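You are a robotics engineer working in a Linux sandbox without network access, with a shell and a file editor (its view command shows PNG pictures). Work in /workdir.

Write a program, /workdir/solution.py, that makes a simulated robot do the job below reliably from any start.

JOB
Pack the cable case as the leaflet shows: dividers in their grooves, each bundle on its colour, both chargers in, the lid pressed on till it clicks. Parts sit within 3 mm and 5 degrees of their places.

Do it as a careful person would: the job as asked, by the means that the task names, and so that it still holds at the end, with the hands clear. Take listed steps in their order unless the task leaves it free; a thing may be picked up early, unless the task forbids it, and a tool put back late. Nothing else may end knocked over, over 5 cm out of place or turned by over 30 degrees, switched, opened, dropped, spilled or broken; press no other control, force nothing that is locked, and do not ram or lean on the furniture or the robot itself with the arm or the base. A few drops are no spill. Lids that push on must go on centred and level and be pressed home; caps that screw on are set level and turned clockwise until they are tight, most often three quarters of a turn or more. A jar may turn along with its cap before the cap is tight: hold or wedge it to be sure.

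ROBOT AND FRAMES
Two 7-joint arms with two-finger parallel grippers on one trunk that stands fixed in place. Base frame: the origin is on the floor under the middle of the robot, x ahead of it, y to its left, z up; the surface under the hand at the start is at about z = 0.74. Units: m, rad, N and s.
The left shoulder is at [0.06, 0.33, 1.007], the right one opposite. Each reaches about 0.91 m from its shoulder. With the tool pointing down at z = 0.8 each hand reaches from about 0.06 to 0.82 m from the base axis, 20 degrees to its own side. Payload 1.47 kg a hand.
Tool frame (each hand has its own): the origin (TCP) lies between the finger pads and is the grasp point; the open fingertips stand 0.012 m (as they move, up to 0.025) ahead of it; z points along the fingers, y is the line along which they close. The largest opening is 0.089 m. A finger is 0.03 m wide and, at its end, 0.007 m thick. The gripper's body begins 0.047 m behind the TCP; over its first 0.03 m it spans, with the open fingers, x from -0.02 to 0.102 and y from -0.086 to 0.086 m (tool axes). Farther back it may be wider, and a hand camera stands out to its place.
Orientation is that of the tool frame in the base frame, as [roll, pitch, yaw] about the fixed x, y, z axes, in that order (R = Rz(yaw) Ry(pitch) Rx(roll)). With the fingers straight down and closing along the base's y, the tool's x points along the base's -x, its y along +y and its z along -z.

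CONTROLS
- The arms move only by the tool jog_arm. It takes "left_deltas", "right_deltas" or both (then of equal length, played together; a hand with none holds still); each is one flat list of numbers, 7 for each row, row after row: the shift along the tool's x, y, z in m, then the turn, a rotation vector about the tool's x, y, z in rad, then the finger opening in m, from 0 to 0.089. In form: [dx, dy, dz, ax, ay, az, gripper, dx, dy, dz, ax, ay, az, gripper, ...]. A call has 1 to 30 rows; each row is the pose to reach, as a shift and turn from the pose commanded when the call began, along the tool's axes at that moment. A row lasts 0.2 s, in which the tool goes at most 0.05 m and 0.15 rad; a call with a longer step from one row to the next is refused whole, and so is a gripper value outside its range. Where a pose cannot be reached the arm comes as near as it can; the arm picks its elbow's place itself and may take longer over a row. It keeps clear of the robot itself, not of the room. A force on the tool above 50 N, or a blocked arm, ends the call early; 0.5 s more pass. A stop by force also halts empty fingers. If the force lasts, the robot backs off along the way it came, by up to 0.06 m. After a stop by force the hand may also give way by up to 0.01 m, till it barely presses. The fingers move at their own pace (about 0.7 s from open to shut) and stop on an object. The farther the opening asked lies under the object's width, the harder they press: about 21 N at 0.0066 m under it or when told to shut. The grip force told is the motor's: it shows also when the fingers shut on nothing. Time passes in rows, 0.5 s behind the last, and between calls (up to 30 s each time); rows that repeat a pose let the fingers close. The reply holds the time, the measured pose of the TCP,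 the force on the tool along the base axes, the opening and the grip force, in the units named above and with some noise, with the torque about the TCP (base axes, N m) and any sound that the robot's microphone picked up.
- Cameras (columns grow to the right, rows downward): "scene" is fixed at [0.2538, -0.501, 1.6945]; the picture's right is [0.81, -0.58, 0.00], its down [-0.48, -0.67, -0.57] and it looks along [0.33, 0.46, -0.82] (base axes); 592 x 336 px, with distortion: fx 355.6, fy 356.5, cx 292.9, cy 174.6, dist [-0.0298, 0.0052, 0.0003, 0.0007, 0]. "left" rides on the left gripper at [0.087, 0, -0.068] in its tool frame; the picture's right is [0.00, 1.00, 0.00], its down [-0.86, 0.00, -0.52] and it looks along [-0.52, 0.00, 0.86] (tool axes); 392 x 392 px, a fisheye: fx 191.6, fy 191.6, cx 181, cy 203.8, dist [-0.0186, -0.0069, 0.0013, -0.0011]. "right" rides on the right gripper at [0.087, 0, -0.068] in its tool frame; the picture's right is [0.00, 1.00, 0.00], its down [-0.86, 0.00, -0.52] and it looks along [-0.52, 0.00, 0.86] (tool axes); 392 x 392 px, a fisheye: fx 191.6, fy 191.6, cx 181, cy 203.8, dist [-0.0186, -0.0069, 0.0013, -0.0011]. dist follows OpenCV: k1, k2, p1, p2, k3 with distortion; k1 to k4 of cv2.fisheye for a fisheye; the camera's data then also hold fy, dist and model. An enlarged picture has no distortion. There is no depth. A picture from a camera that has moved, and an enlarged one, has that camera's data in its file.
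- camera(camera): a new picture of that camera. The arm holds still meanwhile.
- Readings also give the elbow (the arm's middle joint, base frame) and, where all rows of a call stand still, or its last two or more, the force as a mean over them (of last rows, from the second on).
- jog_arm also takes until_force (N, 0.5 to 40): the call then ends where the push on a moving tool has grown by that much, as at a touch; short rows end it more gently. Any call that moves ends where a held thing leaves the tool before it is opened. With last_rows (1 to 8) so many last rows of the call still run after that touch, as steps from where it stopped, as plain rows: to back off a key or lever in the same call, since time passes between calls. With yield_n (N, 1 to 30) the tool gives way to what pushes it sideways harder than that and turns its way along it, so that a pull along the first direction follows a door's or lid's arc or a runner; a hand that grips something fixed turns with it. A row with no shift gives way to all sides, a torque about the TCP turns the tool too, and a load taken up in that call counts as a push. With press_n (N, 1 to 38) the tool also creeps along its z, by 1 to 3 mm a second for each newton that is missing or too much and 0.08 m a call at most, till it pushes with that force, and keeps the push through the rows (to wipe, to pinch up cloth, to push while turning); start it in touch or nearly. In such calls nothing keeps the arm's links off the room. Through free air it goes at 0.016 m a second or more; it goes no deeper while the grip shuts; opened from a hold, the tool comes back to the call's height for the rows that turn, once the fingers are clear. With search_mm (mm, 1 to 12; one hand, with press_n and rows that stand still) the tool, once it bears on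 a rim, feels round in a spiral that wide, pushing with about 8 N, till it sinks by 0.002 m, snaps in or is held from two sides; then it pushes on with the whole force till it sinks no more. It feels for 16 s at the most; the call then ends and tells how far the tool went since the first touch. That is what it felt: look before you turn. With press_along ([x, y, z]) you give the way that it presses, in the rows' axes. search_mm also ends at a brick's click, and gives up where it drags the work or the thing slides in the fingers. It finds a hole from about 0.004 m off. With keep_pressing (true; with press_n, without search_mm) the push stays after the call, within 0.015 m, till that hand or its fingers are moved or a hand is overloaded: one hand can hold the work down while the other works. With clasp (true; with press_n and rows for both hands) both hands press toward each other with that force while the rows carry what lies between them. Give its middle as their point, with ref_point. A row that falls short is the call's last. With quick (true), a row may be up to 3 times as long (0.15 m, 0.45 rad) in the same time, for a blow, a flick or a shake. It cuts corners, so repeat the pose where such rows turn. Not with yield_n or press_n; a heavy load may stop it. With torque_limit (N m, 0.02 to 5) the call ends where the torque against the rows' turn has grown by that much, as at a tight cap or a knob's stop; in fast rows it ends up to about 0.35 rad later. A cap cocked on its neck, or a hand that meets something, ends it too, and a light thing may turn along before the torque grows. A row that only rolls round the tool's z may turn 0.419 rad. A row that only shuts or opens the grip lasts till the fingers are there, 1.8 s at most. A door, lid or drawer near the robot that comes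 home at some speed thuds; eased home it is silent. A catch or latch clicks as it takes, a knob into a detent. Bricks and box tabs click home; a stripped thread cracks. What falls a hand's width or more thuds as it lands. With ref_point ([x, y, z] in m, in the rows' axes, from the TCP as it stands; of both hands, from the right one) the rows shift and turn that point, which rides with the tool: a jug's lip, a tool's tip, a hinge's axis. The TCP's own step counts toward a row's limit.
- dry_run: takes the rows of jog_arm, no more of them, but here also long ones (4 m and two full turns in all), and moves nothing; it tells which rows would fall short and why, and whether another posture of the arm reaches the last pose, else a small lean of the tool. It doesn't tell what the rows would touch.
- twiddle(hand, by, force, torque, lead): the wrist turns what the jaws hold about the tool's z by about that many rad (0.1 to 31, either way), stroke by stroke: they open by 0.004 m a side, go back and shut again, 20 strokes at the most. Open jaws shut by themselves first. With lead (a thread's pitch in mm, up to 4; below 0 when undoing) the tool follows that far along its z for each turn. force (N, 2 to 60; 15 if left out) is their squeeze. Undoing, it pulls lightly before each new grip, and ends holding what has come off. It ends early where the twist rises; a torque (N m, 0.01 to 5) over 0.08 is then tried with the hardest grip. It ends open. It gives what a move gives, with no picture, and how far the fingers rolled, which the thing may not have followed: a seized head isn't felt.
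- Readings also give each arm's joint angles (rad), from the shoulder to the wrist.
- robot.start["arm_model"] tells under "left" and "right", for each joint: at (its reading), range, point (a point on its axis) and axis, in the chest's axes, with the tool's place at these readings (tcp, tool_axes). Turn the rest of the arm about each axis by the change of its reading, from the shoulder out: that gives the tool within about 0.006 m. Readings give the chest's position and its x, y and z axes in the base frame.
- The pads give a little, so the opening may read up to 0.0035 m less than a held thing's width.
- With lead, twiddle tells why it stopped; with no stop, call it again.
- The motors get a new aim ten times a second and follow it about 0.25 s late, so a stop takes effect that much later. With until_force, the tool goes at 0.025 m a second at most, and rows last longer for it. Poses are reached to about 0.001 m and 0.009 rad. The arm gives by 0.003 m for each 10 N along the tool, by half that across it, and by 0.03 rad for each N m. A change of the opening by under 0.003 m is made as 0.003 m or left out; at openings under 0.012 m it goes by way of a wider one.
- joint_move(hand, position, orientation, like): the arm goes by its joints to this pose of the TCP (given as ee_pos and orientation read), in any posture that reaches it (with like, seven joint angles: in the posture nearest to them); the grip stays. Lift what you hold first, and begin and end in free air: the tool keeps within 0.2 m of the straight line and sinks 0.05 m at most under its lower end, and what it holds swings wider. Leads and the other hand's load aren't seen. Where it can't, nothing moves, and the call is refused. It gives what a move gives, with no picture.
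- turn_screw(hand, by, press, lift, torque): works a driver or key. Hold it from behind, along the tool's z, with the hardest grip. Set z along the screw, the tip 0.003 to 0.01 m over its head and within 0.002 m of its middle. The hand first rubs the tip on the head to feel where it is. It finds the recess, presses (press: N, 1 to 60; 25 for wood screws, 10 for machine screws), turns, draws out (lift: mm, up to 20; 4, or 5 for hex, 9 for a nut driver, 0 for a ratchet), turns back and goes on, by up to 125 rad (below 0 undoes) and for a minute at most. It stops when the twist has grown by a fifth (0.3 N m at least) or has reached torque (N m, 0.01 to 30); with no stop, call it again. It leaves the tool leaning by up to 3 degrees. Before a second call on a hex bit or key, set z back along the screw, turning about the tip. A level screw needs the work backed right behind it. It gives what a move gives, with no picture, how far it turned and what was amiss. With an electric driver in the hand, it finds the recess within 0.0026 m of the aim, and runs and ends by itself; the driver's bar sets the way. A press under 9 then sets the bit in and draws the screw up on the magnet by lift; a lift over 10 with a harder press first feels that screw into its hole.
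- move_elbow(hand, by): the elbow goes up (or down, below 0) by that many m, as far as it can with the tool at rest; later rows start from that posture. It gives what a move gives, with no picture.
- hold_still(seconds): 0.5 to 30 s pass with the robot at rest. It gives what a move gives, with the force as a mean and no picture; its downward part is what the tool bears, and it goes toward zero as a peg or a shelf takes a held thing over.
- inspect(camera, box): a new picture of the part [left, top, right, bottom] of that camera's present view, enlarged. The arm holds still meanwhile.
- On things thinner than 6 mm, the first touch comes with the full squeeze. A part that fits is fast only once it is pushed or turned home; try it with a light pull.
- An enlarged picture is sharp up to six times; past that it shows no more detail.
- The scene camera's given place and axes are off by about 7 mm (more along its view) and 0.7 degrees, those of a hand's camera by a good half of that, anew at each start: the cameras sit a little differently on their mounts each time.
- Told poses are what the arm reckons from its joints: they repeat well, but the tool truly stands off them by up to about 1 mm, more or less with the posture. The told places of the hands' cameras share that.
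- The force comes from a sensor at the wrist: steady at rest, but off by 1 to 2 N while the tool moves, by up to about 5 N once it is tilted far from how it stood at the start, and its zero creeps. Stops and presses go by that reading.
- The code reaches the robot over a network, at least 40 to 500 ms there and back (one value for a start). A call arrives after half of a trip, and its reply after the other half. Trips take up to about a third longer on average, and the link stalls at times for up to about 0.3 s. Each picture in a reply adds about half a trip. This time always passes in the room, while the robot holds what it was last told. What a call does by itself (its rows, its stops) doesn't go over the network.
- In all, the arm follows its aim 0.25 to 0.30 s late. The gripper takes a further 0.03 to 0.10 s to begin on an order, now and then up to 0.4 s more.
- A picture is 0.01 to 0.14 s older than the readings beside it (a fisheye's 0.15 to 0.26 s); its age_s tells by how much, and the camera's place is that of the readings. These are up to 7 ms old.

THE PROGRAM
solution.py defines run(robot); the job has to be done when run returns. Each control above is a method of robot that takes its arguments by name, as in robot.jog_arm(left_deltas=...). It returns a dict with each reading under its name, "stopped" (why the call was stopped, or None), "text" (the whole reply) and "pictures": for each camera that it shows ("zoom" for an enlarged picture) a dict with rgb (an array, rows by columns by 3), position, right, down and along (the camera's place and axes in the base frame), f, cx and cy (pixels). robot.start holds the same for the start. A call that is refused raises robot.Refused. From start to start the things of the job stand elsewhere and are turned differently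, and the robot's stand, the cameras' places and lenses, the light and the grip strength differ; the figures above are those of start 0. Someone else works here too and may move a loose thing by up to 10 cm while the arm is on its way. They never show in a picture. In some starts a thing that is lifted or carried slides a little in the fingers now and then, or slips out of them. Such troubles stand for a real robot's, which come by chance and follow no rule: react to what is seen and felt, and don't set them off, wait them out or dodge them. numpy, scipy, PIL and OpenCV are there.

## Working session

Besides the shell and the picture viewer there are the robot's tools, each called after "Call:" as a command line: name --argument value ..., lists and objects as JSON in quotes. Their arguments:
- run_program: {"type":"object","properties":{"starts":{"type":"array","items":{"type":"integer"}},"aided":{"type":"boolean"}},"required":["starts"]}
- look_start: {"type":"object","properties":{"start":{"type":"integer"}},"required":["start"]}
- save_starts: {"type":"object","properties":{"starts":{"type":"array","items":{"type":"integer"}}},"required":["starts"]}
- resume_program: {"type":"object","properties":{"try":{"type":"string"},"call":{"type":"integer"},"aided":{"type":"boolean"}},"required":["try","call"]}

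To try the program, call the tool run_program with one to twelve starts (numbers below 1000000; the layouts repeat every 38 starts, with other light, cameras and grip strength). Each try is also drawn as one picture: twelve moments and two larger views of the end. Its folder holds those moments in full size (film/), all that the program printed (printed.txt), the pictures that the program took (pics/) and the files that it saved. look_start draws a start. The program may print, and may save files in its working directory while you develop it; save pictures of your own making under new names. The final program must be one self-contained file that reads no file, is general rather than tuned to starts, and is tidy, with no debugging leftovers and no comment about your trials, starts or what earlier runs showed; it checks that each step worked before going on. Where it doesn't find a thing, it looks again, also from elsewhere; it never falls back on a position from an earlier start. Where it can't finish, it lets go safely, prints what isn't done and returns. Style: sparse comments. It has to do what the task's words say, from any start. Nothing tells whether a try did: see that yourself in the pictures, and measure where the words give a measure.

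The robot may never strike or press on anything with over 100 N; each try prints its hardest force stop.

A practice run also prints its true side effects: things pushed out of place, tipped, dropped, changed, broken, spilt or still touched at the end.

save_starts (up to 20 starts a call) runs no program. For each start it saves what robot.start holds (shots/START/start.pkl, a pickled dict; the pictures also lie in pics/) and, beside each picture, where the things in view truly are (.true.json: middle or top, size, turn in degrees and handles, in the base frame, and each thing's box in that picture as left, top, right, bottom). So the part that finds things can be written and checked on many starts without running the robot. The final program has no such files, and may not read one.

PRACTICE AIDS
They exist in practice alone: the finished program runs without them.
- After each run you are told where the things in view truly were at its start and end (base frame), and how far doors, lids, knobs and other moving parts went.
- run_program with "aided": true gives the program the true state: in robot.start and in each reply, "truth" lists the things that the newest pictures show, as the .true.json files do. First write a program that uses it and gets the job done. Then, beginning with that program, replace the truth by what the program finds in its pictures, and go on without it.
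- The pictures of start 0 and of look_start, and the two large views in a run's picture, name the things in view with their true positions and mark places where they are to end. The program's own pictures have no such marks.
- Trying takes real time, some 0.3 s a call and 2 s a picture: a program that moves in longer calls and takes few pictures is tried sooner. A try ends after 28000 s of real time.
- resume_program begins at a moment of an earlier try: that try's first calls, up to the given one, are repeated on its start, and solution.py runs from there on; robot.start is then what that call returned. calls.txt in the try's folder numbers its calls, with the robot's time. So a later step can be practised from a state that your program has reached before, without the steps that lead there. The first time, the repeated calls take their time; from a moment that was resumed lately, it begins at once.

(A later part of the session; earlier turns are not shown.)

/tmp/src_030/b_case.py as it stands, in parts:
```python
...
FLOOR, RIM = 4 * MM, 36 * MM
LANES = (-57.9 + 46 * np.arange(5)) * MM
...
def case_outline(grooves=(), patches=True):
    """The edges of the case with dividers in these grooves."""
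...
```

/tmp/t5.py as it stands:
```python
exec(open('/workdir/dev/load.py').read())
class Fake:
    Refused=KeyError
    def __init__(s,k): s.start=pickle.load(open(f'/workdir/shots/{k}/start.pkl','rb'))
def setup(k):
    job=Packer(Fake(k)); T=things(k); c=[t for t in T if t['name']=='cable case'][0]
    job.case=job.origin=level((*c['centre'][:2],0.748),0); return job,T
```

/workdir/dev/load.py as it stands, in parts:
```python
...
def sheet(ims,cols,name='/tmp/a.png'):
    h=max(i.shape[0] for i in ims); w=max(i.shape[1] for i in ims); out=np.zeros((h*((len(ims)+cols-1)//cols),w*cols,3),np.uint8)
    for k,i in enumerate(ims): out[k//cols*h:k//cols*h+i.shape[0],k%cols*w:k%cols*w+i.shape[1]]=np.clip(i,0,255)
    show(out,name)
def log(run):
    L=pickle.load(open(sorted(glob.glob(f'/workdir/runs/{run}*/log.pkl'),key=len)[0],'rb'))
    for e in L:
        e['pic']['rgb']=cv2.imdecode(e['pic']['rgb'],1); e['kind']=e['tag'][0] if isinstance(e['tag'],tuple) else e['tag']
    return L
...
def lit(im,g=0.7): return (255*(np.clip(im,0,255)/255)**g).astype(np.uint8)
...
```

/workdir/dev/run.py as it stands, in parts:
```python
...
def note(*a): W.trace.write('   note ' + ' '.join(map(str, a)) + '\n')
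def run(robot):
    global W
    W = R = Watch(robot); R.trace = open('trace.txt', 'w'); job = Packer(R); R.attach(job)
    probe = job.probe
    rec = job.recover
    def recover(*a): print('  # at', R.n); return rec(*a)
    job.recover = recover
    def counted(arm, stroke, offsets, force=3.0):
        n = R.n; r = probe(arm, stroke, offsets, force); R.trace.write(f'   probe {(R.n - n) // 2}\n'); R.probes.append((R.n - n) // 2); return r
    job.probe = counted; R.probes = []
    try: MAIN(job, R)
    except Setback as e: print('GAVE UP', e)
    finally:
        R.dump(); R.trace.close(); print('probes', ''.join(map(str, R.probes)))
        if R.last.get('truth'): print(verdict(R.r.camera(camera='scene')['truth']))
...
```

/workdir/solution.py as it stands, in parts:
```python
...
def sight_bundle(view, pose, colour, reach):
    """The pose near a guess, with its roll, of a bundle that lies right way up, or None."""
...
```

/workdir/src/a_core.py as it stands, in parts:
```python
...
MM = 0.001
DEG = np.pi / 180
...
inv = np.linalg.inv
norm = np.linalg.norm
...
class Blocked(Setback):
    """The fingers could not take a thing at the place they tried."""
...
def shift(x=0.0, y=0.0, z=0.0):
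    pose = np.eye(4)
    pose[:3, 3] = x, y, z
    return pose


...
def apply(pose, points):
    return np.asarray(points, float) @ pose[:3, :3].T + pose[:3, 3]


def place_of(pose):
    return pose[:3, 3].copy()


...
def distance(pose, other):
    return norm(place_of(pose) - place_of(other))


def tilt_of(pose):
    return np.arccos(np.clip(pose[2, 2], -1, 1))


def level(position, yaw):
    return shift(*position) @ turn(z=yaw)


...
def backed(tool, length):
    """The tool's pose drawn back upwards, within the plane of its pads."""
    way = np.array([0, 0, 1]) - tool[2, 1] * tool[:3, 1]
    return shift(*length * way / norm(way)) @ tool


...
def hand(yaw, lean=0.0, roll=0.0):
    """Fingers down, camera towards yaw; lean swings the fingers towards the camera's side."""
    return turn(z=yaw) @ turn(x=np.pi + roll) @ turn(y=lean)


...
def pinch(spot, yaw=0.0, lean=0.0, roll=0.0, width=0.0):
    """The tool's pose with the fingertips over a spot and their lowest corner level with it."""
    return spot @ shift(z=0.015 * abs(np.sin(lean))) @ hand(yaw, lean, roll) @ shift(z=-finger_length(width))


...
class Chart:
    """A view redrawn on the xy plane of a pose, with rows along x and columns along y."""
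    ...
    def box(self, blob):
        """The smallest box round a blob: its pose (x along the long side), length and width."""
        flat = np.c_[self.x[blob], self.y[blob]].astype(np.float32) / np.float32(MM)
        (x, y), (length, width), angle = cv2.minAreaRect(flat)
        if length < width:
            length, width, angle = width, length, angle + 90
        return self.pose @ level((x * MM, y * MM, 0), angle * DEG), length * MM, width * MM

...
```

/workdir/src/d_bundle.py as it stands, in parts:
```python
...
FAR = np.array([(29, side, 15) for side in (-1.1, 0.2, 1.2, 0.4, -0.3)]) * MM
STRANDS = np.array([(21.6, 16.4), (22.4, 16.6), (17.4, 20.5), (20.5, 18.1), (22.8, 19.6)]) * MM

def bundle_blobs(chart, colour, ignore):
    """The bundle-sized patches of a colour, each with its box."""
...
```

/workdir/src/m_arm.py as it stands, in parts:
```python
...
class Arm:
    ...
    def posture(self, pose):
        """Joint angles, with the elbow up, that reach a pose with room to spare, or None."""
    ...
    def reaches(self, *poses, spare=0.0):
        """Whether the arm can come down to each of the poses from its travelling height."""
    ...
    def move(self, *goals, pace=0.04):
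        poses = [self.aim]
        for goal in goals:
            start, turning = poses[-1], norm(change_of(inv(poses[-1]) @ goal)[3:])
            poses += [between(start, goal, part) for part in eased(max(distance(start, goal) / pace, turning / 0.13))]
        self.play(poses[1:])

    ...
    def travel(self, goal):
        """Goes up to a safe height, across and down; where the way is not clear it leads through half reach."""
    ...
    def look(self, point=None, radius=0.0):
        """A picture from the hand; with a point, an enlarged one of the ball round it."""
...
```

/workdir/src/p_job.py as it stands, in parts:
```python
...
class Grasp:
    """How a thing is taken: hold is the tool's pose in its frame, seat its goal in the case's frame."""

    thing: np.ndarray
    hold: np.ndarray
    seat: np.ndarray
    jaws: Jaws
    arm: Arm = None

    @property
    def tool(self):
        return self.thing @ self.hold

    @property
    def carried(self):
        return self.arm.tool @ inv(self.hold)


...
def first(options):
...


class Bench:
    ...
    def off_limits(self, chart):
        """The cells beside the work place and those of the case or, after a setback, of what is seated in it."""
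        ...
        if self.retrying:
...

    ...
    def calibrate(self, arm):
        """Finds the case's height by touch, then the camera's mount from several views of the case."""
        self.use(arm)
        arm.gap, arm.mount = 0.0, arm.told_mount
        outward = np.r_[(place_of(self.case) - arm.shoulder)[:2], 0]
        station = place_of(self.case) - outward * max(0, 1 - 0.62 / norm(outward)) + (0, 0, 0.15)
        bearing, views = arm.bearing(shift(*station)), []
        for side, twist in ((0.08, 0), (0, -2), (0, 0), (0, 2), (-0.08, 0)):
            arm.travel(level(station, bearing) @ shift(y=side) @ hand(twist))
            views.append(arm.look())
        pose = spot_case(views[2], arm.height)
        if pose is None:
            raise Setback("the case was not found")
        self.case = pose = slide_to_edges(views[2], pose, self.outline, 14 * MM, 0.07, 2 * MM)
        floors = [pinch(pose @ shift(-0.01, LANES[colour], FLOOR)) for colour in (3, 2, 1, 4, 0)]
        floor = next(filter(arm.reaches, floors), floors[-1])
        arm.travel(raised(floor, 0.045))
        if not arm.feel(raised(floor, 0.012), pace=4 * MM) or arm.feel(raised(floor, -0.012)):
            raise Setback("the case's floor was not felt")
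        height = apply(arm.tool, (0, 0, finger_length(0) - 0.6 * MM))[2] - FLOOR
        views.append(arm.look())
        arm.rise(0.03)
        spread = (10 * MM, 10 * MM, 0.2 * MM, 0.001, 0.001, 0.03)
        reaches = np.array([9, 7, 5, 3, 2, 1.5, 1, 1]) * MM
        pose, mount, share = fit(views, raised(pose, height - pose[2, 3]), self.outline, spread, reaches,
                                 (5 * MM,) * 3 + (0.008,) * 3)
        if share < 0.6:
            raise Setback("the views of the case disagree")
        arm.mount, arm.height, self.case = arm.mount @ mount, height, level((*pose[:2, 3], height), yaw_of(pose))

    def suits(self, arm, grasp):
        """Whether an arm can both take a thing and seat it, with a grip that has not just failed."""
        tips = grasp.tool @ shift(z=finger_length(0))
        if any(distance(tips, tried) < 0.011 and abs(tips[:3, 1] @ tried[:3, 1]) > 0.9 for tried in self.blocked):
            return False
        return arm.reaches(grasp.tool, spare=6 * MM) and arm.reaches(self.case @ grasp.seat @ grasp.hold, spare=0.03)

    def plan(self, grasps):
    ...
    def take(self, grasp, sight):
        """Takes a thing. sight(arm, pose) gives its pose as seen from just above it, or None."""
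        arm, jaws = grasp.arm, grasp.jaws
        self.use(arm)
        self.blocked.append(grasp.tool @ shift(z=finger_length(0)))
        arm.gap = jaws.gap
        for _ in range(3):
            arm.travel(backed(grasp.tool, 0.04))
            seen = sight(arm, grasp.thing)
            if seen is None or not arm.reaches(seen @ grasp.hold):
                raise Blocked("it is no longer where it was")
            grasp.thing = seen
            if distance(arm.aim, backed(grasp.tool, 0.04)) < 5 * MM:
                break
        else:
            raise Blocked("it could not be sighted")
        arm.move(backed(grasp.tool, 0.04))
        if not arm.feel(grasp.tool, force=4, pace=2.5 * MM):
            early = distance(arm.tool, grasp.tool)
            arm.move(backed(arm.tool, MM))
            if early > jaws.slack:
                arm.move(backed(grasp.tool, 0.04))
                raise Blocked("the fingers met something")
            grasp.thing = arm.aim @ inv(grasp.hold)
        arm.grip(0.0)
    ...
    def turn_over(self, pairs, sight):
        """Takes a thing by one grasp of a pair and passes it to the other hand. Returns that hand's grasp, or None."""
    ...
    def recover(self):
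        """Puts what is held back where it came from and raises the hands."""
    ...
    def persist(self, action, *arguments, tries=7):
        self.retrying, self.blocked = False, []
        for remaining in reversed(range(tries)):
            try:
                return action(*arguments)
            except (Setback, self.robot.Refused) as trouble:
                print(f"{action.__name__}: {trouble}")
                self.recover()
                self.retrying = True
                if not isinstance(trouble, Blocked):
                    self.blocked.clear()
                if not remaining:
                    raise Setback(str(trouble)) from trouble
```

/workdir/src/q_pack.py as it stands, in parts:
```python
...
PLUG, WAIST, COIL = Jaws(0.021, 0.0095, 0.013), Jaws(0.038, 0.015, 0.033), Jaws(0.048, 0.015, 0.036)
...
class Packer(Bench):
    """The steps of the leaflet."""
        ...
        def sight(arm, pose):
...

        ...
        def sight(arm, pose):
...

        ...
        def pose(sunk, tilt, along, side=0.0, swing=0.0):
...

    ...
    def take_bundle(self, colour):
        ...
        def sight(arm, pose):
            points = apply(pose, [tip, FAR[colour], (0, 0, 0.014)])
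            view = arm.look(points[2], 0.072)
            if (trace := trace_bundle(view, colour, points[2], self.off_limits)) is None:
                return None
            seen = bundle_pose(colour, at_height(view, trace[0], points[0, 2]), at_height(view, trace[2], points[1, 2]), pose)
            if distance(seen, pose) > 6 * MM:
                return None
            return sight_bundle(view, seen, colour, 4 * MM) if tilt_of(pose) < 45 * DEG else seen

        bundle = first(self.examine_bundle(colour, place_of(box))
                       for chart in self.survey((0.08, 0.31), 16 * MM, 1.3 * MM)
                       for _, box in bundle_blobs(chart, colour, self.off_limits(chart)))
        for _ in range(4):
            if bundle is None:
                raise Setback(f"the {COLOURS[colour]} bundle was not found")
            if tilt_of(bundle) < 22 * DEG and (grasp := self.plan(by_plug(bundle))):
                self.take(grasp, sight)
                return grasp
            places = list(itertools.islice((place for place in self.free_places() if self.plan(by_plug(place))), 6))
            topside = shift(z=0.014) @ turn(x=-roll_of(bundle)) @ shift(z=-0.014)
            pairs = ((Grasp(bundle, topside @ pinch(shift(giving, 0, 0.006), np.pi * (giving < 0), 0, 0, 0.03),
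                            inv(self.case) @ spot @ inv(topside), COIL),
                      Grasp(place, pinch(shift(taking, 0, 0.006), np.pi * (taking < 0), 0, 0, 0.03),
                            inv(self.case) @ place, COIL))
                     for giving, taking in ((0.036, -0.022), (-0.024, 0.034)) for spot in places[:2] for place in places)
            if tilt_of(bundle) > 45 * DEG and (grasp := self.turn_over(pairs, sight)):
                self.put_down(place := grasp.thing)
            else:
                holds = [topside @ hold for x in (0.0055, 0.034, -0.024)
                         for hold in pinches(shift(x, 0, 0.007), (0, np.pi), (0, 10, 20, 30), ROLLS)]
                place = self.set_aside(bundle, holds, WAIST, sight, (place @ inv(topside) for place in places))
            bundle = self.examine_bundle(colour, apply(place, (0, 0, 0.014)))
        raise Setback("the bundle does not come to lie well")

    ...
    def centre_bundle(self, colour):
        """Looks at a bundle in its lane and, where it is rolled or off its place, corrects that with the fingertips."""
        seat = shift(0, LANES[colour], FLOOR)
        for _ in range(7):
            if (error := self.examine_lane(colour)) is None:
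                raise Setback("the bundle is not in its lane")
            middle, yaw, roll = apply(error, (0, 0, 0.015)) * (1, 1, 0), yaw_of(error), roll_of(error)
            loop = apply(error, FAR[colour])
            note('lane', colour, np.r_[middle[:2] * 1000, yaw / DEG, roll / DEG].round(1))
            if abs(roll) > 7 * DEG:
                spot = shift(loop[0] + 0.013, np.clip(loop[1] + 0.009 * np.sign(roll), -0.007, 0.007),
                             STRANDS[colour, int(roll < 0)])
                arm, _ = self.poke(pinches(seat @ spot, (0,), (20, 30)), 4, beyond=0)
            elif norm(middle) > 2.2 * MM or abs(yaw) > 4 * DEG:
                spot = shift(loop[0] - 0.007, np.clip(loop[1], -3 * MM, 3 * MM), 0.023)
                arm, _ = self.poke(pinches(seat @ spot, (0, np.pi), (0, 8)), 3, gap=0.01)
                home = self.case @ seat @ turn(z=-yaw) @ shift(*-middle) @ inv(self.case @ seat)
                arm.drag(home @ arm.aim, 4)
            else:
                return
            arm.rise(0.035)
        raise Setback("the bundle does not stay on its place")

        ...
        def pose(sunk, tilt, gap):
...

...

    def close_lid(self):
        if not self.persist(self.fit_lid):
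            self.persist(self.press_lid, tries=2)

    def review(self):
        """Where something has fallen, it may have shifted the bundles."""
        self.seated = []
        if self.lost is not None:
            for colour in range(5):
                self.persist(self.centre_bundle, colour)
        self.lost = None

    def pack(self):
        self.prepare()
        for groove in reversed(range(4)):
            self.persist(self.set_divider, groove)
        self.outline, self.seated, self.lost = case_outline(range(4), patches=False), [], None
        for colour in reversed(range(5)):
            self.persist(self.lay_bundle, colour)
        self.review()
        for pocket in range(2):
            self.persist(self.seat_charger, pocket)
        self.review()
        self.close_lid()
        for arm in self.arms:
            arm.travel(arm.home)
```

```bash
cd /workdir && grep -n "note lane" runs/036_start28/trace.txt | head -24; python3 - <<'E'
exec(open('/workdir/dev/load.py').read())
L=log('036_start28')
for e in L:
    if 'examine_lane' in e['stack'] and 'hover' not in e['stack'] and e['n']<520:
        b=[t for t in e['truth'] if t['name']=='cable bundle' and abs(apply(inv(e['case']),t['centre'])[0])<0.03 and abs(apply(inv(e['case']),t['centre'])[1])<0.15]
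        print(e['n'],[( (apply(inv(e['case']),t['centre'])*1000).round(1).tolist(),t['tilt']) for t in b][-1:], len(b))
E
```

```text
224:   note lane 4 [0.1 0.5 0.6 1. ]
269:   note lane 3 [ 0.3  0.7  2.4 -4.3]
341:   note lane 2 [ 0.5  1.2  1.9 -1.9]
466:   note lane 1 [  0.1  -0.5   3.5 -30.6]
477:   note lane 1 [ -0.   -0.2   3.3 -29.5]
488:   note lane 1 [  0.8   0.1   3.4 -31.7]
499:   note lane 1 [  0.2   0.2   3.2 -31.1]
510:   note lane 1 [  0.8   0.8   2.8 -30.1]
521:   note lane 1 [  1.1   0.7   2.7 -30.6]
532:   note lane 1 [  1.    1.4   2.8 -30.1]
550:   note lane 1 [  0.7   1.4   2.8 -29. ]
561:   note lane 1 [  1.1   1.    3.2 -29. ]
572:   note lane 1 [  0.7   1.6   3.2 -27.9]
583:   note lane 1 [  0.4   1.7   3.4 -27.3]
594:   note lane 1 [ 0.6  3.1  1.  -1. ]
607:   note lane 1 [ -0.   -1.2   3.7 -30.6]
618:   note lane 1 [ -0.4  -0.8   3.6 -30.6]
636:   note lane 1 [  0.2  -0.6   3.6 -30.1]
647:   note lane 1 [ -0.3  -0.    3.5 -30.1]
658:   note lane 1 [ -0.1   0.3   3.4 -28.4]
669:   note lane 1 [ -0.5   0.5   3.8 -30.1]
680:   note lane 1 [ -0.5   0.6   3.6 -29. ]
691:   note lane 1 [ -0.7   0.7   3.8 -28.4]
702:   note lane 1 [ -0.4   0.8   3.9 -28.4]
189 [([-0.5, 126.1, 16.9], 0)] 1
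191 [([-0.5, 126.1, 16.9], 0)] 1
228 [([-0.1, 80.6, 16.9], 0)] 2
230 [([-0.1, 80.6, 16.9], 0)] 2
292 [([-0.8, 34.4, 16.9], 0)] 3
294 [([-0.8, 34.4, 16.9], 0)] 3
319 [([-0.9, 34.2, 16.9], 0)] 3
321 [([-0.9, 34.2, 16.9], 0)] 3
411 [([-0.5, -12.1, 16.9], 0)] 4
413 [([-0.5, -12.1, 16.9], 0)] 4
424 [([-0.4, -11.3, 16.9], 0)] 4
426 [([-0.4, -11.3, 16.9], 0)] 4
437 [([0.7, -11.0, 16.9], 0)] 4
439 [([0.7, -11.0, 16.9], 0)] 4
450 [([0.2, -10.3, 16.9], 0)] 4
452 [([0.2, -10.3, 16.9], 0)] 4
463 [([0.2, -10.3, 16.9], 0)] 4
465 [([0.2, -10.3, 16.9], 0)] 4
476 [([0.4, -10.3, 16.9], 0)] 4
478 [([0.4, -10.3, 16.9], 0)] 4
489 [([0.3, -9.1, 16.9], 0)] 4
491 [([0.3, -9.1, 16.9], 0)] 4
506 [([0.4, -9.3, 16.9], 0)] 4
508 [([0.4, -9.3, 16.9], 0)] 4
513 [([0.4, -9.2, 16.9], 0)] 4
515 [([0.4, -9.2, 16.9], 0)] 4
```

```bash
cd /workdir && python3 - <<'E'
import re
def sub(f,a,b,n=1):
    s=open(f).read(); assert s.count(a)>=1,(f,a); open(f,'w').write(s.replace(a,b) if n==0 else s.replace(a,b,n))
sub('src/d_bundle.py','[(21.6, 16.4), (22.4, 16.6), (17.4, 20.5), (20.5, 18.1), (22.8, 19.6)]','[(22.3, 17.1), (22.5, 17.5), (18.0, 21.1), (21.8, 20.6), (23.4, 20.2)]')
sub('src/q_pack.py','(0,), (20, 30)), 4, beyond=0)','(0,), (20, 30)), 4, beyond=0.6 * MM)')
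sub('src/q_pack.py','''            if distance(seen, pose) > 6 * MM:
                return None
            return sight_bundle(view, seen, colour, 4 * MM) if tilt_of(pose) < 45 * DEG else seen
''','''            return seen if distance(seen, pose) < 6 * MM else None

        def confirm(arm, pose):
            centre = apply(pose, (0, 0, 0.014))
            chart = Chart(arm.look(centre, 0.072), shift(*centre), 0.1, 0.1, 0.7 * MM)
            return first(pose for _, box in bundle_blobs(chart, colour, self.off_limits(chart))
                         if distance(box, chart.pose) < 0.011 and abs(box[:3, 0] @ pose[:3, 0]) > 0.97)
''')
sub('src/q_pack.py','tilt_of(bundle) < 22 * DEG and','tilt_of(bundle) < 45 * DEG and')
sub('src/q_pack.py','self.turn_over(pairs, sight)','self.turn_over(pairs, confirm)')
sub('src/q_pack.py','holds, WAIST, sight,','holds, WAIST, confirm,')
sub('src/p_job.py','''        station = place_of(self.case) - outward * max(0, 1 - 0.62 / norm(outward)) + (0, 0, 0.15)
        bearing, views = arm.bearing(shift(*station)), []
        for side, twist in ((0.08, 0), (0, -2), (0, 0), (0, 2), (-0.08, 0)):
            arm.travel(level(station, bearing) @ shift(y=side) @ hand(twist))
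            views.append(arm.look())
''','''        for reach in (0.62, 0.57, 0.52, 0.47):
            station = place_of(self.case) - outward * max(0, 1 - reach / norm(outward)) + (0, 0, 0.15)
            stands = [level(station, arm.bearing(self.case)) @ shift(y=side) @ hand(twist)
                      for side, twist in ((0.08, 0), (0, -2), (0, 0), (0, 2), (-0.08, 0))]
            if all(arm.posture(stand) is not None for stand in stands):
                break
        views = []
        for stand in stands:
            arm.travel(stand)
            views.append(arm.look())
''')
sub('src/p_job.py','''        return arm.reaches(grasp.tool, spare=6 * MM) and arm.reaches(self.case @ grasp.seat @ grasp.hold, spare=0.03)
''','''        return (arm.reaches(grasp.tool, spare=6 * MM) and arm.reaches(grasp.approach)
                and arm.reaches(self.case @ grasp.seat @ grasp.hold, spare=0.03))
''')
sub('src/p_job.py','''    @property
    def carried(self):''','''    @property
    def approach(self):
        return backed(self.tool, 0.04)

    @property
    def carried(self):''')
sub('src/p_job.py','''            arm.travel(backed(grasp.tool, 0.04))
            seen = sight(arm, grasp.thing)
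            if seen is None or not arm.reaches(seen @ grasp.hold):
                raise Blocked("it is no longer where it was")
            grasp.thing = seen
            if distance(arm.aim, backed(grasp.tool, 0.04)) < 5 * MM:
                break
''','''            if not arm.reaches(grasp.tool, grasp.approach):
                raise Blocked("it lies out of reach")
            arm.travel(grasp.approach)
            if (seen := sight(arm, grasp.thing)) is None:
                raise Blocked("it is no longer where it was")
            grasp.thing = seen
            if distance(arm.aim, grasp.approach) < 5 * MM:
                break
''')
sub('src/p_job.py','arm.move(backed(grasp.tool, 0.04))','arm.move(grasp.approach)',0)
E
cat > /tmp/t40.py <<'E'
exec(open('/tmp/t5.py').read())
seen=set()
for k in range(38):
    job,T=setup(k); key=tuple(job.case[:2,3].round(3))
    if key in seen: continue
    seen.add(key); out=[]
    for arm in job.arms:
        outward = np.r_[(place_of(job.case) - arm.shoulder)[:2], 0]
        for reach in (0.62, 0.57, 0.52, 0.47,0):
            station = place_of(job.case) - outward * max(0, 1 - reach / norm(outward)) + (0, 0, 0.15)
            stands = [level(station, arm.bearing(job.case)) @ shift(y=side) @ hand(twist) for side, twist in ((0.08, 0), (0, -2), (0, 0), (0, 2), (-0.08, 0))]
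            if all(arm.posture(stand) is not None for stand in stands): break
        fl=[arm.reaches(pinch(job.case @ shift(-0.01, LANES[c], FLOOR))) for c in range(5)]
        out.append((reach,''.join('01'[f] for f in fl)))
    print(k,key,out)
E
python3 /tmp/t40.py
```

```text
0 (np.float64(0.544), np.float64(-0.01)) [(0.62, '11111'), (0.62, '11111')]
1 (np.float64(0.545), np.float64(0.04)) [(0.62, '11111'), (0.62, '11111')]
3 (np.float64(0.544), np.float64(-0.06)) [(0.62, '11111'), (0.62, '11111')]
6 (np.float64(0.595), np.float64(0.04)) [(0.62, '11111'), (0.62, '11110')]
11 (np.float64(0.594), np.float64(-0.06)) [(0.62, '11111'), (0.62, '11111')]
12 (np.float64(0.545), np.float64(0.09)) [(0.62, '11111'), (0.62, '11110')]
16 (np.float64(0.595), np.float64(0.09)) [(0.62, '11111'), (0.62, '11100')]
27 (np.float64(0.594), np.float64(-0.01)) [(0.62, '11111'), (0.62, '11111')]
30 (np.float64(0.595), np.float64(-0.06)) [(0.62, '11111'), (0.62, '11111')]
31 (np.float64(0.545), np.float64(-0.06)) [(0.62, '11111'), (0.62, '11111')]
35 (np.float64(0.545), np.float64(0.19)) [(0.62, '11111'), (0.52, '11000')]
```

```bash
cd /workdir && python3 - <<'E'
def sub(f,a,b,n=1):
    s=open(f).read(); assert s.count(a)>=1,(f,a); open(f,'w').write(s.replace(a,b) if n==0 else s.replace(a,b,n))
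s=open('src/q_pack.py').read()
i=s.index('    def review(self):')
s=s[:i]+'''    def review(self):
        """Where something has fallen, it may have shifted the bundles."""
        self.seated = []
        if self.lost is not None:
            for colour in range(5):
                self.persist(self.centre_bundle, colour)
        self.lost = None

    def pack_dividers(self):
        for groove in reversed(range(4)):
            self.persist(self.set_divider, groove)
        self.outline, self.seated, self.lost = case_outline(range(4), patches=False), [], None

    def pack_bundles(self):
        for colour in reversed(range(5)):
            self.persist(self.lay_bundle, colour)
        self.review()

    def pack_chargers(self):
        for pocket in range(2):
            self.persist(self.seat_charger, pocket)
        self.review()

    def close_lid(self):
        if not self.persist(self.fit_lid):
            self.persist(self.press_lid, tries=2)

    def pack(self):
        steps = {"finding the case": self.prepare, "the dividers": self.pack_dividers, "the bundles": self.pack_bundles,
                 "the chargers": self.pack_chargers, "the lid": self.close_lid}
        for done, action in enumerate(steps.values()):
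            try:
                action()
            except (Setback, self.robot.Refused) as trouble:
                print(f"Not done: {', '.join(list(steps)[done:])} ({trouble}).")
                break
        for arm in self.arms:
            with suppress(Setback, self.robot.Refused):
                arm.travel(arm.home)
'''
s=s.replace('''    def close_lid(self):
        if not self.persist(self.fit_lid):
            self.persist(self.press_lid, tries=2)

    def review''','''    def review''')
open('src/q_pack.py','w').write(s)
open('src/z_run.py','w').write('''

def run(robot):
    Packer(robot).pack()
''')
sub('src/p_job.py','except (Setback, self.robot.Refused) as trouble:','except (Setback, self.robot.Refused, ValueError, IndexError, cv2.error) as trouble:')
sub('dev/run.py','''    def recover(*a): print('  # at', R.n); return rec(*a)''','''    def recover(*a):
        print('  # at', R.n); e = sys.exc_info()[1]
        if e and not isinstance(e, Setback): traceback.print_exc(limit=-2, file=sys.stdout)
        return rec(*a)''')
E
./build.sh dev/rec.py dev/run.py
```

```text
1885 solution.py
```

Call:
run_program --starts '[35,23,4,3,12,28]' --aided true

```text
start 35: the program ran to its end; ended at 220 s after 149 calls; force stops 0; side effects: none; picture: runs/037_start35/film.png
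truly, at the start (base frame, m): case divider middle [0.51, -0.09, 0.766], turned -90.0 degrees; case divider middle [0.546, -0.09, 0.766], turned -90.0 degrees; case divider middle [0.582, -0.09, 0.766], turned -90.0 degrees; case divider middle [0.618, -0.09, 0.766], turned -90.0 degrees; cable bundle middle [0.716, 0.471, 0.761], turned 3.0 degrees; cable bundle middle [0.654, 0.564, 0.758], turned -38.0 degrees; cable bundle middle [0.519, 0.575, 0.757], turned -149.0 degrees; cable bundle middle [0.563, 0.389, 0.761], turned -6.0 degrees; cable bundle middle [0.716, 0.402, 0.761], turned 0.0 degrees; travel charger middle [0.758, -0.063, 0.759], turned 37.0 degrees; travel charger middle [0.684, -0.145, 0.759], turned 134.0 degrees; case lid middle [0.718, 0.19, 0.762], turned -90.0 degrees; cable case middle [0.545, 0.19, 0.766], turned -90.0 degrees; orange t-shirt middle [0.537, -0.335, 0.767], its own corners (two of the hem, then the upper outer ends) [[0.528, -0.374, 0.746], [0.546, -0.388, 0.745], [0.628, -0.342, 0.746], [0.458, -0.431, 0.745]], the middle of its top edge [0.489, -0.331, 0.745], 25% lying open; laundry basket middle [0.55, -0.342, 0.76], turned -90.0 degrees; green work board middle [0.628, 0.19, 0.75], turned -90.0 degrees
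truly, at the end (base frame, m): case divider middle [0.51, -0.09, 0.766], turned -90.0 degrees; case divider middle [0.546, -0.09, 0.766], turned -90.0 degrees; case divider middle [0.582, -0.09, 0.766], turned -90.0 degrees; case divider middle [0.618, -0.09, 0.766], turned -90.0 degrees; cable bundle middle [0.716, 0.471, 0.761], turned 3.0 degrees; cable bundle middle [0.654, 0.564, 0.758], turned -38.0 degrees; cable bundle middle [0.519, 0.575, 0.757], turned -149.0 degrees; cable bundle middle [0.563, 0.389, 0.761], turned -6.0 degrees; cable bundle middle [0.716, 0.402, 0.761], turned 0.0 degrees; travel charger middle [0.758, -0.063, 0.759], turned 37.0 degrees; travel charger middle [0.684, -0.145, 0.759], turned 134.0 degrees; case lid middle [0.718, 0.19, 0.762], turned -90.0 degrees; orange t-shirt middle [0.537, -0.335, 0.767], its own corners (two of the hem, then the upper outer ends) [[0.528, -0.374, 0.746], [0.546, -0.388, 0.745], [0.628, -0.342, 0.746], [0.458, -0.431, 0.745]], the middle of its top edge [0.489, -0.331, 0.745], 25% lying open; laundry basket middle [0.55, -0.342, 0.76], turned -90.0 degrees; cable case middle [0.545, 0.19, 0.766], turned -90.0 degrees; green work board middle [0.628, 0.19, 0.75], turned -90.0 degrees
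calibrate: the case was not found
  # at 41
calibrate: the case was not found
  # at 58
calibrate: the case was not found
  # at 75
calibrate: the case was not found
  # at 92
calibrate: the case was not found
  # at 109
calibrate: the case was not found
  # at 126
calibrate: the case was not found
  # at 143
Not done: finding the case, the dividers, the bundles, the chargers, the lid (the case was not found).
probes 
0:

start 23: the program ran to its end; ended at 979 s after 592 calls; force stops 0; side effects: none; picture: runs/037_start23/film.png
truly, at the start (base frame, m): case divider middle [0.51, -0.19, 0.766], turned -90.0 degrees; case divider middle [0.546, -0.19, 0.766], turned -90.0 degrees; case divider middle [0.582, -0.19, 0.766], turned -90.0 degrees; case divider middle [0.618, -0.19, 0.766], turned -90.0 degrees; cable bundle middle [0.716, 0.371, 0.761], turned 3.0 degrees; cable bundle middle [0.671, 0.482, 0.755], turned 2.0 degrees; cable bundle middle [0.524, 0.452, 0.76], turned -43.0 degrees; cable bundle middle [0.561, 0.325, 0.761], turned -5.0 degrees; cable bundle middle [0.716, 0.302, 0.761], turned 0.0 degrees; travel charger middle [0.748, -0.158, 0.759], turned 96.0 degrees; travel charger middle [0.46, -0.221, 0.76], turned -99.0 degrees; case lid middle [0.718, 0.09, 0.762], turned -90.0 degrees; orange t-shirt middle [0.537, -0.435, 0.767], its own corners (two of the hem, then the upper outer ends) [[0.528, -0.474, 0.746], [0.546, -0.488, 0.745], [0.628, -0.442, 0.746], [0.458, -0.531, 0.745]], the middle of its top edge [0.488, -0.431, 0.745], 25% lying open; laundry basket middle [0.55, -0.442, 0.76], turned -90.0 degrees; cable case middle [0.545, 0.09, 0.766], turned -90.0 degrees; green work board middle [0.628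, 0.09, 0.75], turned -90.0 degrees
truly, at the end (base frame, m): case divider middle [0.547, 0.191, 0.767], turned 180.0 degrees; case divider middle [0.547, 0.1, 0.767], turned -180.0 degrees; case divider middle [0.547, 0.145, 0.767], turned 180.0 degrees; case divider middle [0.547, 0.053, 0.767], turned 0.0 degrees; cable bundle middle [0.547, 0.215, 0.765], turned -1.0 degrees; cable bundle middle [0.546, 0.164, 0.765], turned -2.0 degrees; cable bundle middle [0.547, 0.123, 0.765], turned 2.0 degrees; cable bundle middle [0.546, 0.076, 0.765], turned 0.0 degrees; cable bundle middle [0.546, 0.031, 0.765], turned -1.0 degrees; travel charger middle [0.516, -0.028, 0.763], turned -90.0 degrees; travel charger middle [0.578, -0.028, 0.763], turned 91.0 degrees; case lid middle [0.547, 0.088, 0.791], turned -90.0 degrees; orange t-shirt middle [0.537, -0.435, 0.767], its own corners (two of the hem, then the upper outer ends) [[0.528, -0.474, 0.746], [0.546, -0.488, 0.745], [0.628, -0.442, 0.746], [0.458, -0.531, 0.745]], the middle of its top edge [0.488, -0.431, 0.745], 25% lying open; laundry basket middle [0.55, -0.442, 0.76], turned -90.0 degrees; cable case middle [0.547, 0.088, 0.766], turned -90.0 degrees
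  # 134 stopped in row 7 (right hand): the held thing left the tool; the commanded pose is now the
set_divider: the right arm stopped in row 7 (right hand): the held thing left the tool; the commanded pose is now the measured one
  # at 135
  # slid 181 case divider [-4. -2.  8.] tilt 14 op 0.0139
set_divider: the divider is not down in its grooves
  # at 185
probes 11111111111111
12: bun(-1,-4,0,-2,t0)!!

start 4: the program ran to its end; ended at 851 s after 544 calls; force stops 0; side effects: none; picture: runs/037_start4/film.png
truly, at the start (base frame, m): case divider middle [0.51, -0.24, 0.766], turned -90.0 degrees; case divider middle [0.546, -0.24, 0.766], turned -90.0 degrees; case divider middle [0.582, -0.24, 0.766], turned -90.0 degrees; case divider middle [0.618, -0.24, 0.766], turned -90.0 degrees; cable bundle middle [0.716, 0.321, 0.761], turned 3.0 degrees; cable bundle middle [0.764, 0.421, 0.758], turned -79.0 degrees; cable bundle middle [0.592, 0.418, 0.757], turned -140.0 degrees; cable bundle middle [0.585, 0.254, 0.761], turned 162.0 degrees; cable bundle middle [0.716, 0.252, 0.761], turned 0.0 degrees; travel charger middle [0.678, -0.214, 0.759], turned -83.0 degrees; travel charger middle [0.668, -0.288, 0.759], turned 113.0 degrees; case lid middle [0.718, 0.04, 0.762], turned -90.0 degrees; cable case middle [0.545, 0.04, 0.766], turned -90.0 degrees; green work board middle [0.628, 0.04, 0.75], turned -90.0 degrees; orange t-shirt middle [0.537, -0.485, 0.767], its own corners (two of the hem, then the upper outer ends) [[0.528, -0.524, 0.746], [0.546, -0.538, 0.745], [0.628, -0.492, 0.746], [0.458, -0.581, 0.745]], the middle of its top edge [0.488, -0.481, 0.745], 25% lying open; laundry basket middle [0.55, -0.492, 0.76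], turned -90.0 degrees
truly, at the end (base frame, m): case divider middle [0.551, 0.142, 0.767], turned 179.0 degrees; case divider middle [0.549, 0.004, 0.767], turned 179.0 degrees; case divider middle [0.55, 0.05, 0.767], turned 179.0 degrees; case divider middle [0.551, 0.096, 0.767], turned 179.0 degrees; cable bundle middle [0.55, 0.165, 0.765], turned -3.0 degrees; cable bundle middle [0.551, 0.119, 0.765], turned 0.0 degrees; cable bundle middle [0.55, 0.073, 0.765], turned 1.0 degrees; cable bundle middle [0.55, 0.027, 0.765], turned -1.0 degrees; cable bundle middle [0.548, -0.018, 0.765], turned -2.0 degrees; travel charger middle [0.517, -0.076, 0.763], turned -91.0 degrees; travel charger middle [0.579, -0.077, 0.763], turned 89.0 degrees; case lid middle [0.549, 0.039, 0.791], turned -91.0 degrees; orange t-shirt middle [0.537, -0.485, 0.767], its own corners (two of the hem, then the upper outer ends) [[0.528, -0.524, 0.746], [0.546, -0.538, 0.745], [0.628, -0.492, 0.746], [0.458, -0.581, 0.745]], the middle of its top edge [0.488, -0.481, 0.745], 25% lying open; laundry basket middle [0.55, -0.492, 0.76], turned -90.0 degrees; cable case middle [0.549, 0.039, 0.766], turned -91.0 degrees
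probes 1111111111211
12:

start 3: the program ran to its end; ended at 727 s after 499 calls; force stops 0; side effects: none; picture: runs/037_start3/film.png
truly, at the start (base frame, m): case divider middle [0.51, -0.34, 0.766], turned -90.0 degrees; case divider middle [0.546, -0.34, 0.766], turned -90.0 degrees; case divider middle [0.582, -0.34, 0.766], turned -90.0 degrees; case divider middle [0.618, -0.34, 0.766], turned -90.0 degrees; cable bundle middle [0.716, 0.221, 0.761], turned 3.0 degrees; cable bundle middle [0.705, 0.29, 0.761], turned -2.0 degrees; cable bundle middle [0.601, 0.319, 0.757], turned 73.0 degrees; cable bundle middle [0.523, 0.162, 0.761], turned 151.0 degrees; cable bundle middle [0.684, 0.152, 0.761], turned -4.0 degrees; travel charger middle [0.668, -0.272, 0.759], turned -103.0 degrees; travel charger middle [0.688, -0.403, 0.759], turned -94.0 degrees; case lid middle [0.718, -0.06, 0.762], turned -90.0 degrees; cable case middle [0.544, -0.06, 0.766], turned -90.0 degrees; green work board middle [0.628, -0.06, 0.75], turned -90.0 degrees
truly, at the end (base frame, m): case divider middle [0.552, -0.002, 0.767], turned 179.0 degrees; case divider middle [0.553, 0.044, 0.767], turned 179.0 degrees; case divider middle [0.551, -0.047, 0.767], turned 179.0 degrees; case divider middle [0.551, -0.093, 0.767], turned 179.0 degrees; cable bundle middle [0.553, 0.067, 0.765], turned -2.0 degrees; cable bundle middle [0.551, 0.021, 0.765], turned -1.0 degrees; cable bundle middle [0.551, -0.023, 0.765], turned 2.0 degrees; cable bundle middle [0.551, -0.071, 0.765], turned -1.0 degrees; cable bundle middle [0.55, -0.116, 0.765], turned -2.0 degrees; travel charger middle [0.519, -0.174, 0.763], turned -91.0 degrees; travel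 charger middle [0.582, -0.175, 0.763], turned 89.0 degrees; case lid middle [0.551, -0.058, 0.791], turned -91.0 degrees; orange t-shirt middle [0.537, -0.585, 0.767], its own corners (two of the hem, then the upper outer ends) [[0.528, -0.624, 0.746], [0.546, -0.638, 0.745], [0.628, -0.592, 0.746], [0.458, -0.681, 0.745]], the middle of its top edge [0.488, -0.581, 0.745], 25% lying open; cable case middle [0.551, -0.058, 0.766], turned -91.0 degrees; laundry basket middle [0.55, -0.592, 0.76], turned -90.0 degrees
probes 1111111111111
12:

start 12: the program ran to its end; ended at 771 s after 590 calls; force stops 0; side effects: none; picture: runs/037_start12/film.png
truly, at the start (base frame, m): case divider middle [0.51, -0.19, 0.766], turned -90.0 degrees; case divider middle [0.546, -0.19, 0.766], turned -90.0 degrees; case divider middle [0.582, -0.19, 0.766], turned -90.0 degrees; case divider middle [0.618, -0.19, 0.766], turned -90.0 degrees; cable bundle middle [0.716, 0.371, 0.761], turned 3.0 degrees; cable bundle middle [0.729, 0.454, 0.761], turned -8.0 degrees; cable bundle middle [0.537, 0.463, 0.757], turned -109.0 degrees; cable bundle middle [0.585, 0.337, 0.761], turned -4.0 degrees; cable bundle middle [0.716, 0.302, 0.761], turned 0.0 degrees; travel charger middle [0.744, -0.169, 0.759], turned -132.0 degrees; travel charger middle [0.715, -0.235, 0.759], turned -85.0 degrees; case lid middle [0.718, 0.09, 0.762], turned -90.0 degrees; cable case middle [0.545, 0.09, 0.766], turned -90.0 degrees; orange t-shirt middle [0.537, -0.435, 0.767], its own corners (two of the hem, then the upper outer ends) [[0.528, -0.474, 0.746], [0.546, -0.488, 0.745], [0.628, -0.442, 0.746], [0.458, -0.531, 0.745]], the middle of its top edge [0.488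, -0.431, 0.745], 25% lying open; laundry basket middle [0.55, -0.442, 0.76], turned -90.0 degrees; green work board middle [0.628, 0.09, 0.75], turned -90.0 degrees
truly, at the end (base frame, m): case divider middle [0.548, 0.192, 0.767], turned 0.0 degrees; case divider middle [0.273, -0.067, 0.741], turned 123.0 degrees; case divider middle [0.548, 0.1, 0.767], turned 180.0 degrees; case divider middle [0.549, 0.146, 0.767], turned 180.0 degrees; cable bundle middle [0.716, 0.371, 0.761], turned 3.0 degrees; cable bundle middle [0.729, 0.454, 0.761], turned -8.0 degrees; cable bundle middle [0.537, 0.463, 0.757], turned -109.0 degrees; cable bundle middle [0.585, 0.337, 0.761], turned -4.0 degrees; cable bundle middle [0.716, 0.302, 0.761], turned 0.0 degrees; travel charger middle [0.744, -0.169, 0.759], turned -132.0 degrees; travel charger middle [0.715, -0.235, 0.759], turned -85.0 degrees; case lid middle [0.718, 0.09, 0.762], turned -90.0 degrees; orange t-shirt middle [0.537, -0.435, 0.767], its own corners (two of the hem, then the upper outer ends) [[0.528, -0.474, 0.746], [0.546, -0.488, 0.745], [0.628, -0.442, 0.746], [0.458, -0.531, 0.745]], the middle of its top edge [0.488, -0.431, 0.745], 25% lying open; laundry basket middle [0.55, -0.442, 0.76], turned -90.0 degrees; cable case middle [0.548, 0.089, 0.766], turned -90.0 degrees
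  # 92 stopped in row 6 (right hand): the held thing left the tool; the commanded pose is now the
  # slid 92 case divider [-48.  22.  49.] tilt 88 op 0.0
set_divider: the right arm stopped in row 6 (right hand): the held thing left the tool; the commanded pose is now the measured one
  # at 93
  # 222 stopped (left hand): the held thing left the tool; the commanded pose is now the measured 
  # 222 ['heard: thud']
  # slid 222 case divider [-42.  27. 156.] tilt 90 op 0.0
set_divider: the left arm stopped (left hand): the held thing left the tool; the commanded pose is now the measured one
  # at 223
  # 276 stopped in row 3 (right hand): the held thing left the tool; the commanded pose is now the
  # slid 276 case divider [-8. 31. 90.] tilt 89 op 0.0
set_divider: the right arm stopped in row 3 (right hand): the held thing left the tool; the commanded pose is now the measured one
  # at 277
set_divider: the grip read 0.0061 m
  # at 342
set_divider: the grip read 0.0061 m
  # at 384
set_divider: no divider was found
  # at 452
set_divider: it is no longer where it was
  # at 509
set_divider: it is no longer where it was
  # at 584
Not done: the dividers, the bundles, the chargers, the lid (it is no longer where it was).
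probes 111
3:

start 28: the program ran to its end; ended at 1227 s after 859 calls; force stops 0; side effects: none; picture: runs/037_start28/film.png
truly, at the start (base frame, m): case divider middle [0.51, -0.19, 0.766], turned -90.0 degrees; case divider middle [0.546, -0.19, 0.766], turned -90.0 degrees; case divider middle [0.582, -0.19, 0.766], turned -90.0 degrees; case divider middle [0.618, -0.19, 0.766], turned -90.0 degrees; cable bundle middle [0.716, 0.371, 0.761], turned 3.0 degrees; cable bundle middle [0.567, 0.319, 0.761], turned 140.0 degrees; cable bundle middle [0.719, 0.473, 0.757], turned -37.0 degrees; cable bundle middle [0.544, 0.519, 0.752], turned 178.0 degrees; cable bundle middle [0.716, 0.302, 0.761], turned 0.0 degrees; travel charger middle [0.73, -0.143, 0.759], turned 137.0 degrees; travel charger middle [0.766, -0.219, 0.759], turned -118.0 degrees; case lid middle [0.718, 0.09, 0.762], turned -90.0 degrees; cable case middle [0.545, 0.09, 0.766], turned -90.0 degrees; green work board middle [0.628, 0.09, 0.75], turned -90.0 degrees; orange t-shirt middle [0.537, -0.435, 0.767], its own corners (two of the hem, then the upper outer ends) [[0.528, -0.474, 0.746], [0.546, -0.488, 0.745], [0.628, -0.442, 0.746], [0.458, -0.531, 0.745]], the middle of its top edge [0.488, -0.431, 0.745], 25% lying open; laundry basket middle [0.55, -0.442, 0.76], turned -90.0 degrees
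truly, at the end (base frame, m): case divider middle [0.551, 0.193, 0.767], turned 179.0 degrees; case divider middle [0.55, 0.102, 0.767], turned 179.0 degrees; case divider middle [0.551, 0.147, 0.767], turned 179.0 degrees; case divider middle [0.549, 0.055, 0.767], turned 179.0 degrees; cable bundle middle [0.551, 0.216, 0.765], turned -2.0 degrees; cable bundle middle [0.55, 0.17, 0.765], turned 0.0 degrees; cable bundle middle [0.55, 0.125, 0.765], turned 1.0 degrees; cable bundle middle [0.549, 0.079, 0.765], turned -1.0 degrees; cable bundle middle [0.548, 0.033, 0.765], turned -2.0 degrees; travel charger middle [0.578, -0.026, 0.763], turned 89.0 degrees; travel charger middle [0.518, -0.025, 0.763], turned -91.0 degrees; case lid middle [0.55, 0.09, 0.791], turned -91.0 degrees; orange t-shirt middle [0.537, -0.435, 0.767], its own corners (two of the hem, then the upper outer ends) [[0.528, -0.474, 0.746], [0.546, -0.488, 0.745], [0.628, -0.442, 0.746], [0.458, -0.531, 0.745]], the middle of its top edge [0.488, -0.431, 0.745], 25% lying open; laundry basket middle [0.55, -0.442, 0.76], turned -90.0 degrees; cable case middle [0.55, 0.09, 0.766], turned -91.0 degrees
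lay_bundle: the fingers met something
  # at 314
  # slid 360 cable bundle [-11.  -0. 106.] tilt 77 op 0.0
  # slid 361 cable bundle [  0.  -0. -60.] tilt 77 op 0.0476
  # slid 362 cable bundle [ -0.   1. -40.] tilt 77 op 0.0476
  # slid 365 cable bundle [ -1.   0. 100.] tilt 77 op 0.048
  # slid 366 cable bundle [239. 113. 103.] tilt 0 op 0.048
  # 368 stopped in row 16 (right hand): the held thing left the tool; the commanded pose is now th
  # 368 ['heard: thud']
  # slid 368 cable bundle [-279.    5.  -90.] tilt 64 op 0.0
lay_bundle: the right arm stopped in row 16 (right hand): the held thing left the tool; the commanded pose is now the measured one
  # at 369
lay_bundle: the grip read 0.0064 m
  # at 434
lay_bundle: the grip read 0.0064 m
  # at 523
  # slid 574 cable bundle [-2. -8.  2.] tilt 100 op 0.0379
  # slid 622 cable bundle [19.  5. 95.] tilt 55 op 0.0209
  # slid 623 cable bundle [ -1.  -0. -59.] tilt 55 op 0.048
  # slid 624 cable bundle [ -0.   0. -41.] tilt 55 op 0.048
  # slid 627 cable bundle [ -0.  -0. 100.] tilt 55 op 0.0476
  # slid 628 cable bundle [256. 116.  97.] tilt 0 op 0.0476
  # slid 629 cable bundle [-238. -111. -201.] tilt 10 op 0.0293
probes 1111111111111
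12:
```

```bash
cd /workdir && grep "note lane" runs/037_start23/trace.txt; python3 - <<'E'
exec(open('/workdir/dev/load.py').read())
L=log('037_start23')
last=None
for e in L:
    if not e['truth']: continue
    b=[t for t in e['truth'] if t['name']=='cable bundle' and abs(apply(inv(e['case']),t['centre'])[0])<0.03 and abs(apply(inv(e['case']),t['centre'])[1]-0.08)<0.015]
    if b:
        p=(apply(inv(e['case']),b[0]['centre'])*1000).round(0).tolist()
        if p!=last: print(e['n'],e['stack'][-3:],p,b[0]['yaw'],b[0]['tilt'])
        last=p
L=log('037_start35')
sheet([lit(e['pic']['rgb']) for e in L[6:11]],3)
E
```

```text
   note lane 4 [-0.6  1.   0.6  0.7]
   note lane 3 [ 0.2 -2.2  0.2  5.7]
   note lane 3 [-1.  -1.7 -0.3  4.3]
   note lane 2 [0.8 1.5 2.2 0.7]
   note lane 1 [-0.7  1.   1.4 -2.1]
   note lane 0 [-0.7  1.3 -0.4 -4.3]
297 ['hover', 'look', 'call'] [-2.0, 78.0, 63.0] 4.0 29
310 ['hover', 'look', 'call'] [-1.0, 76.0, 17.0] -1.0 0
311 ['examine_lane', 'look', 'call'] [-0.0, 76.0, 17.0] -1.0 0
325 ['hover', 'look', 'call'] [-2.0, 77.0, 17.0] -2.0 0
326 ['examine_lane', 'look', 'call'] [-3.0, 77.0, 17.0] -2.0 0
389 ['hover', 'look', 'call'] [-2.0, 77.0, 17.0] -2.0 0
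390 ['examine_lane', 'look', 'call'] [-3.0, 77.0, 17.0] -2.0 0
427 ['hover', 'look', 'call'] [-2.0, 77.0, 17.0] -2.0 0
465 ['hover', 'look', 'call'] [-2.0, 76.0, 17.0] -2.0 0
466 ['examine_lane', 'look', 'call'] [-2.0, 77.0, 17.0] -2.0 0
474 ['inspect', 'look', 'call'] [-2.0, 77.0, 18.0] -2.0 0
495 ['lower_charger', 'look', 'call'] [-2.0, 78.0, 18.0] -2.0 0
512 ['inspect', 'look', 'call'] [-2.0, 77.0, 18.0] -2.0 0
547 ['lower_charger', 'look', 'call'] [-1.0, 77.0, 18.0] -2.0 0
566 ['inspect', 'look', 'call'] [-1.0, 77.0, 17.0] -2.0 0
```

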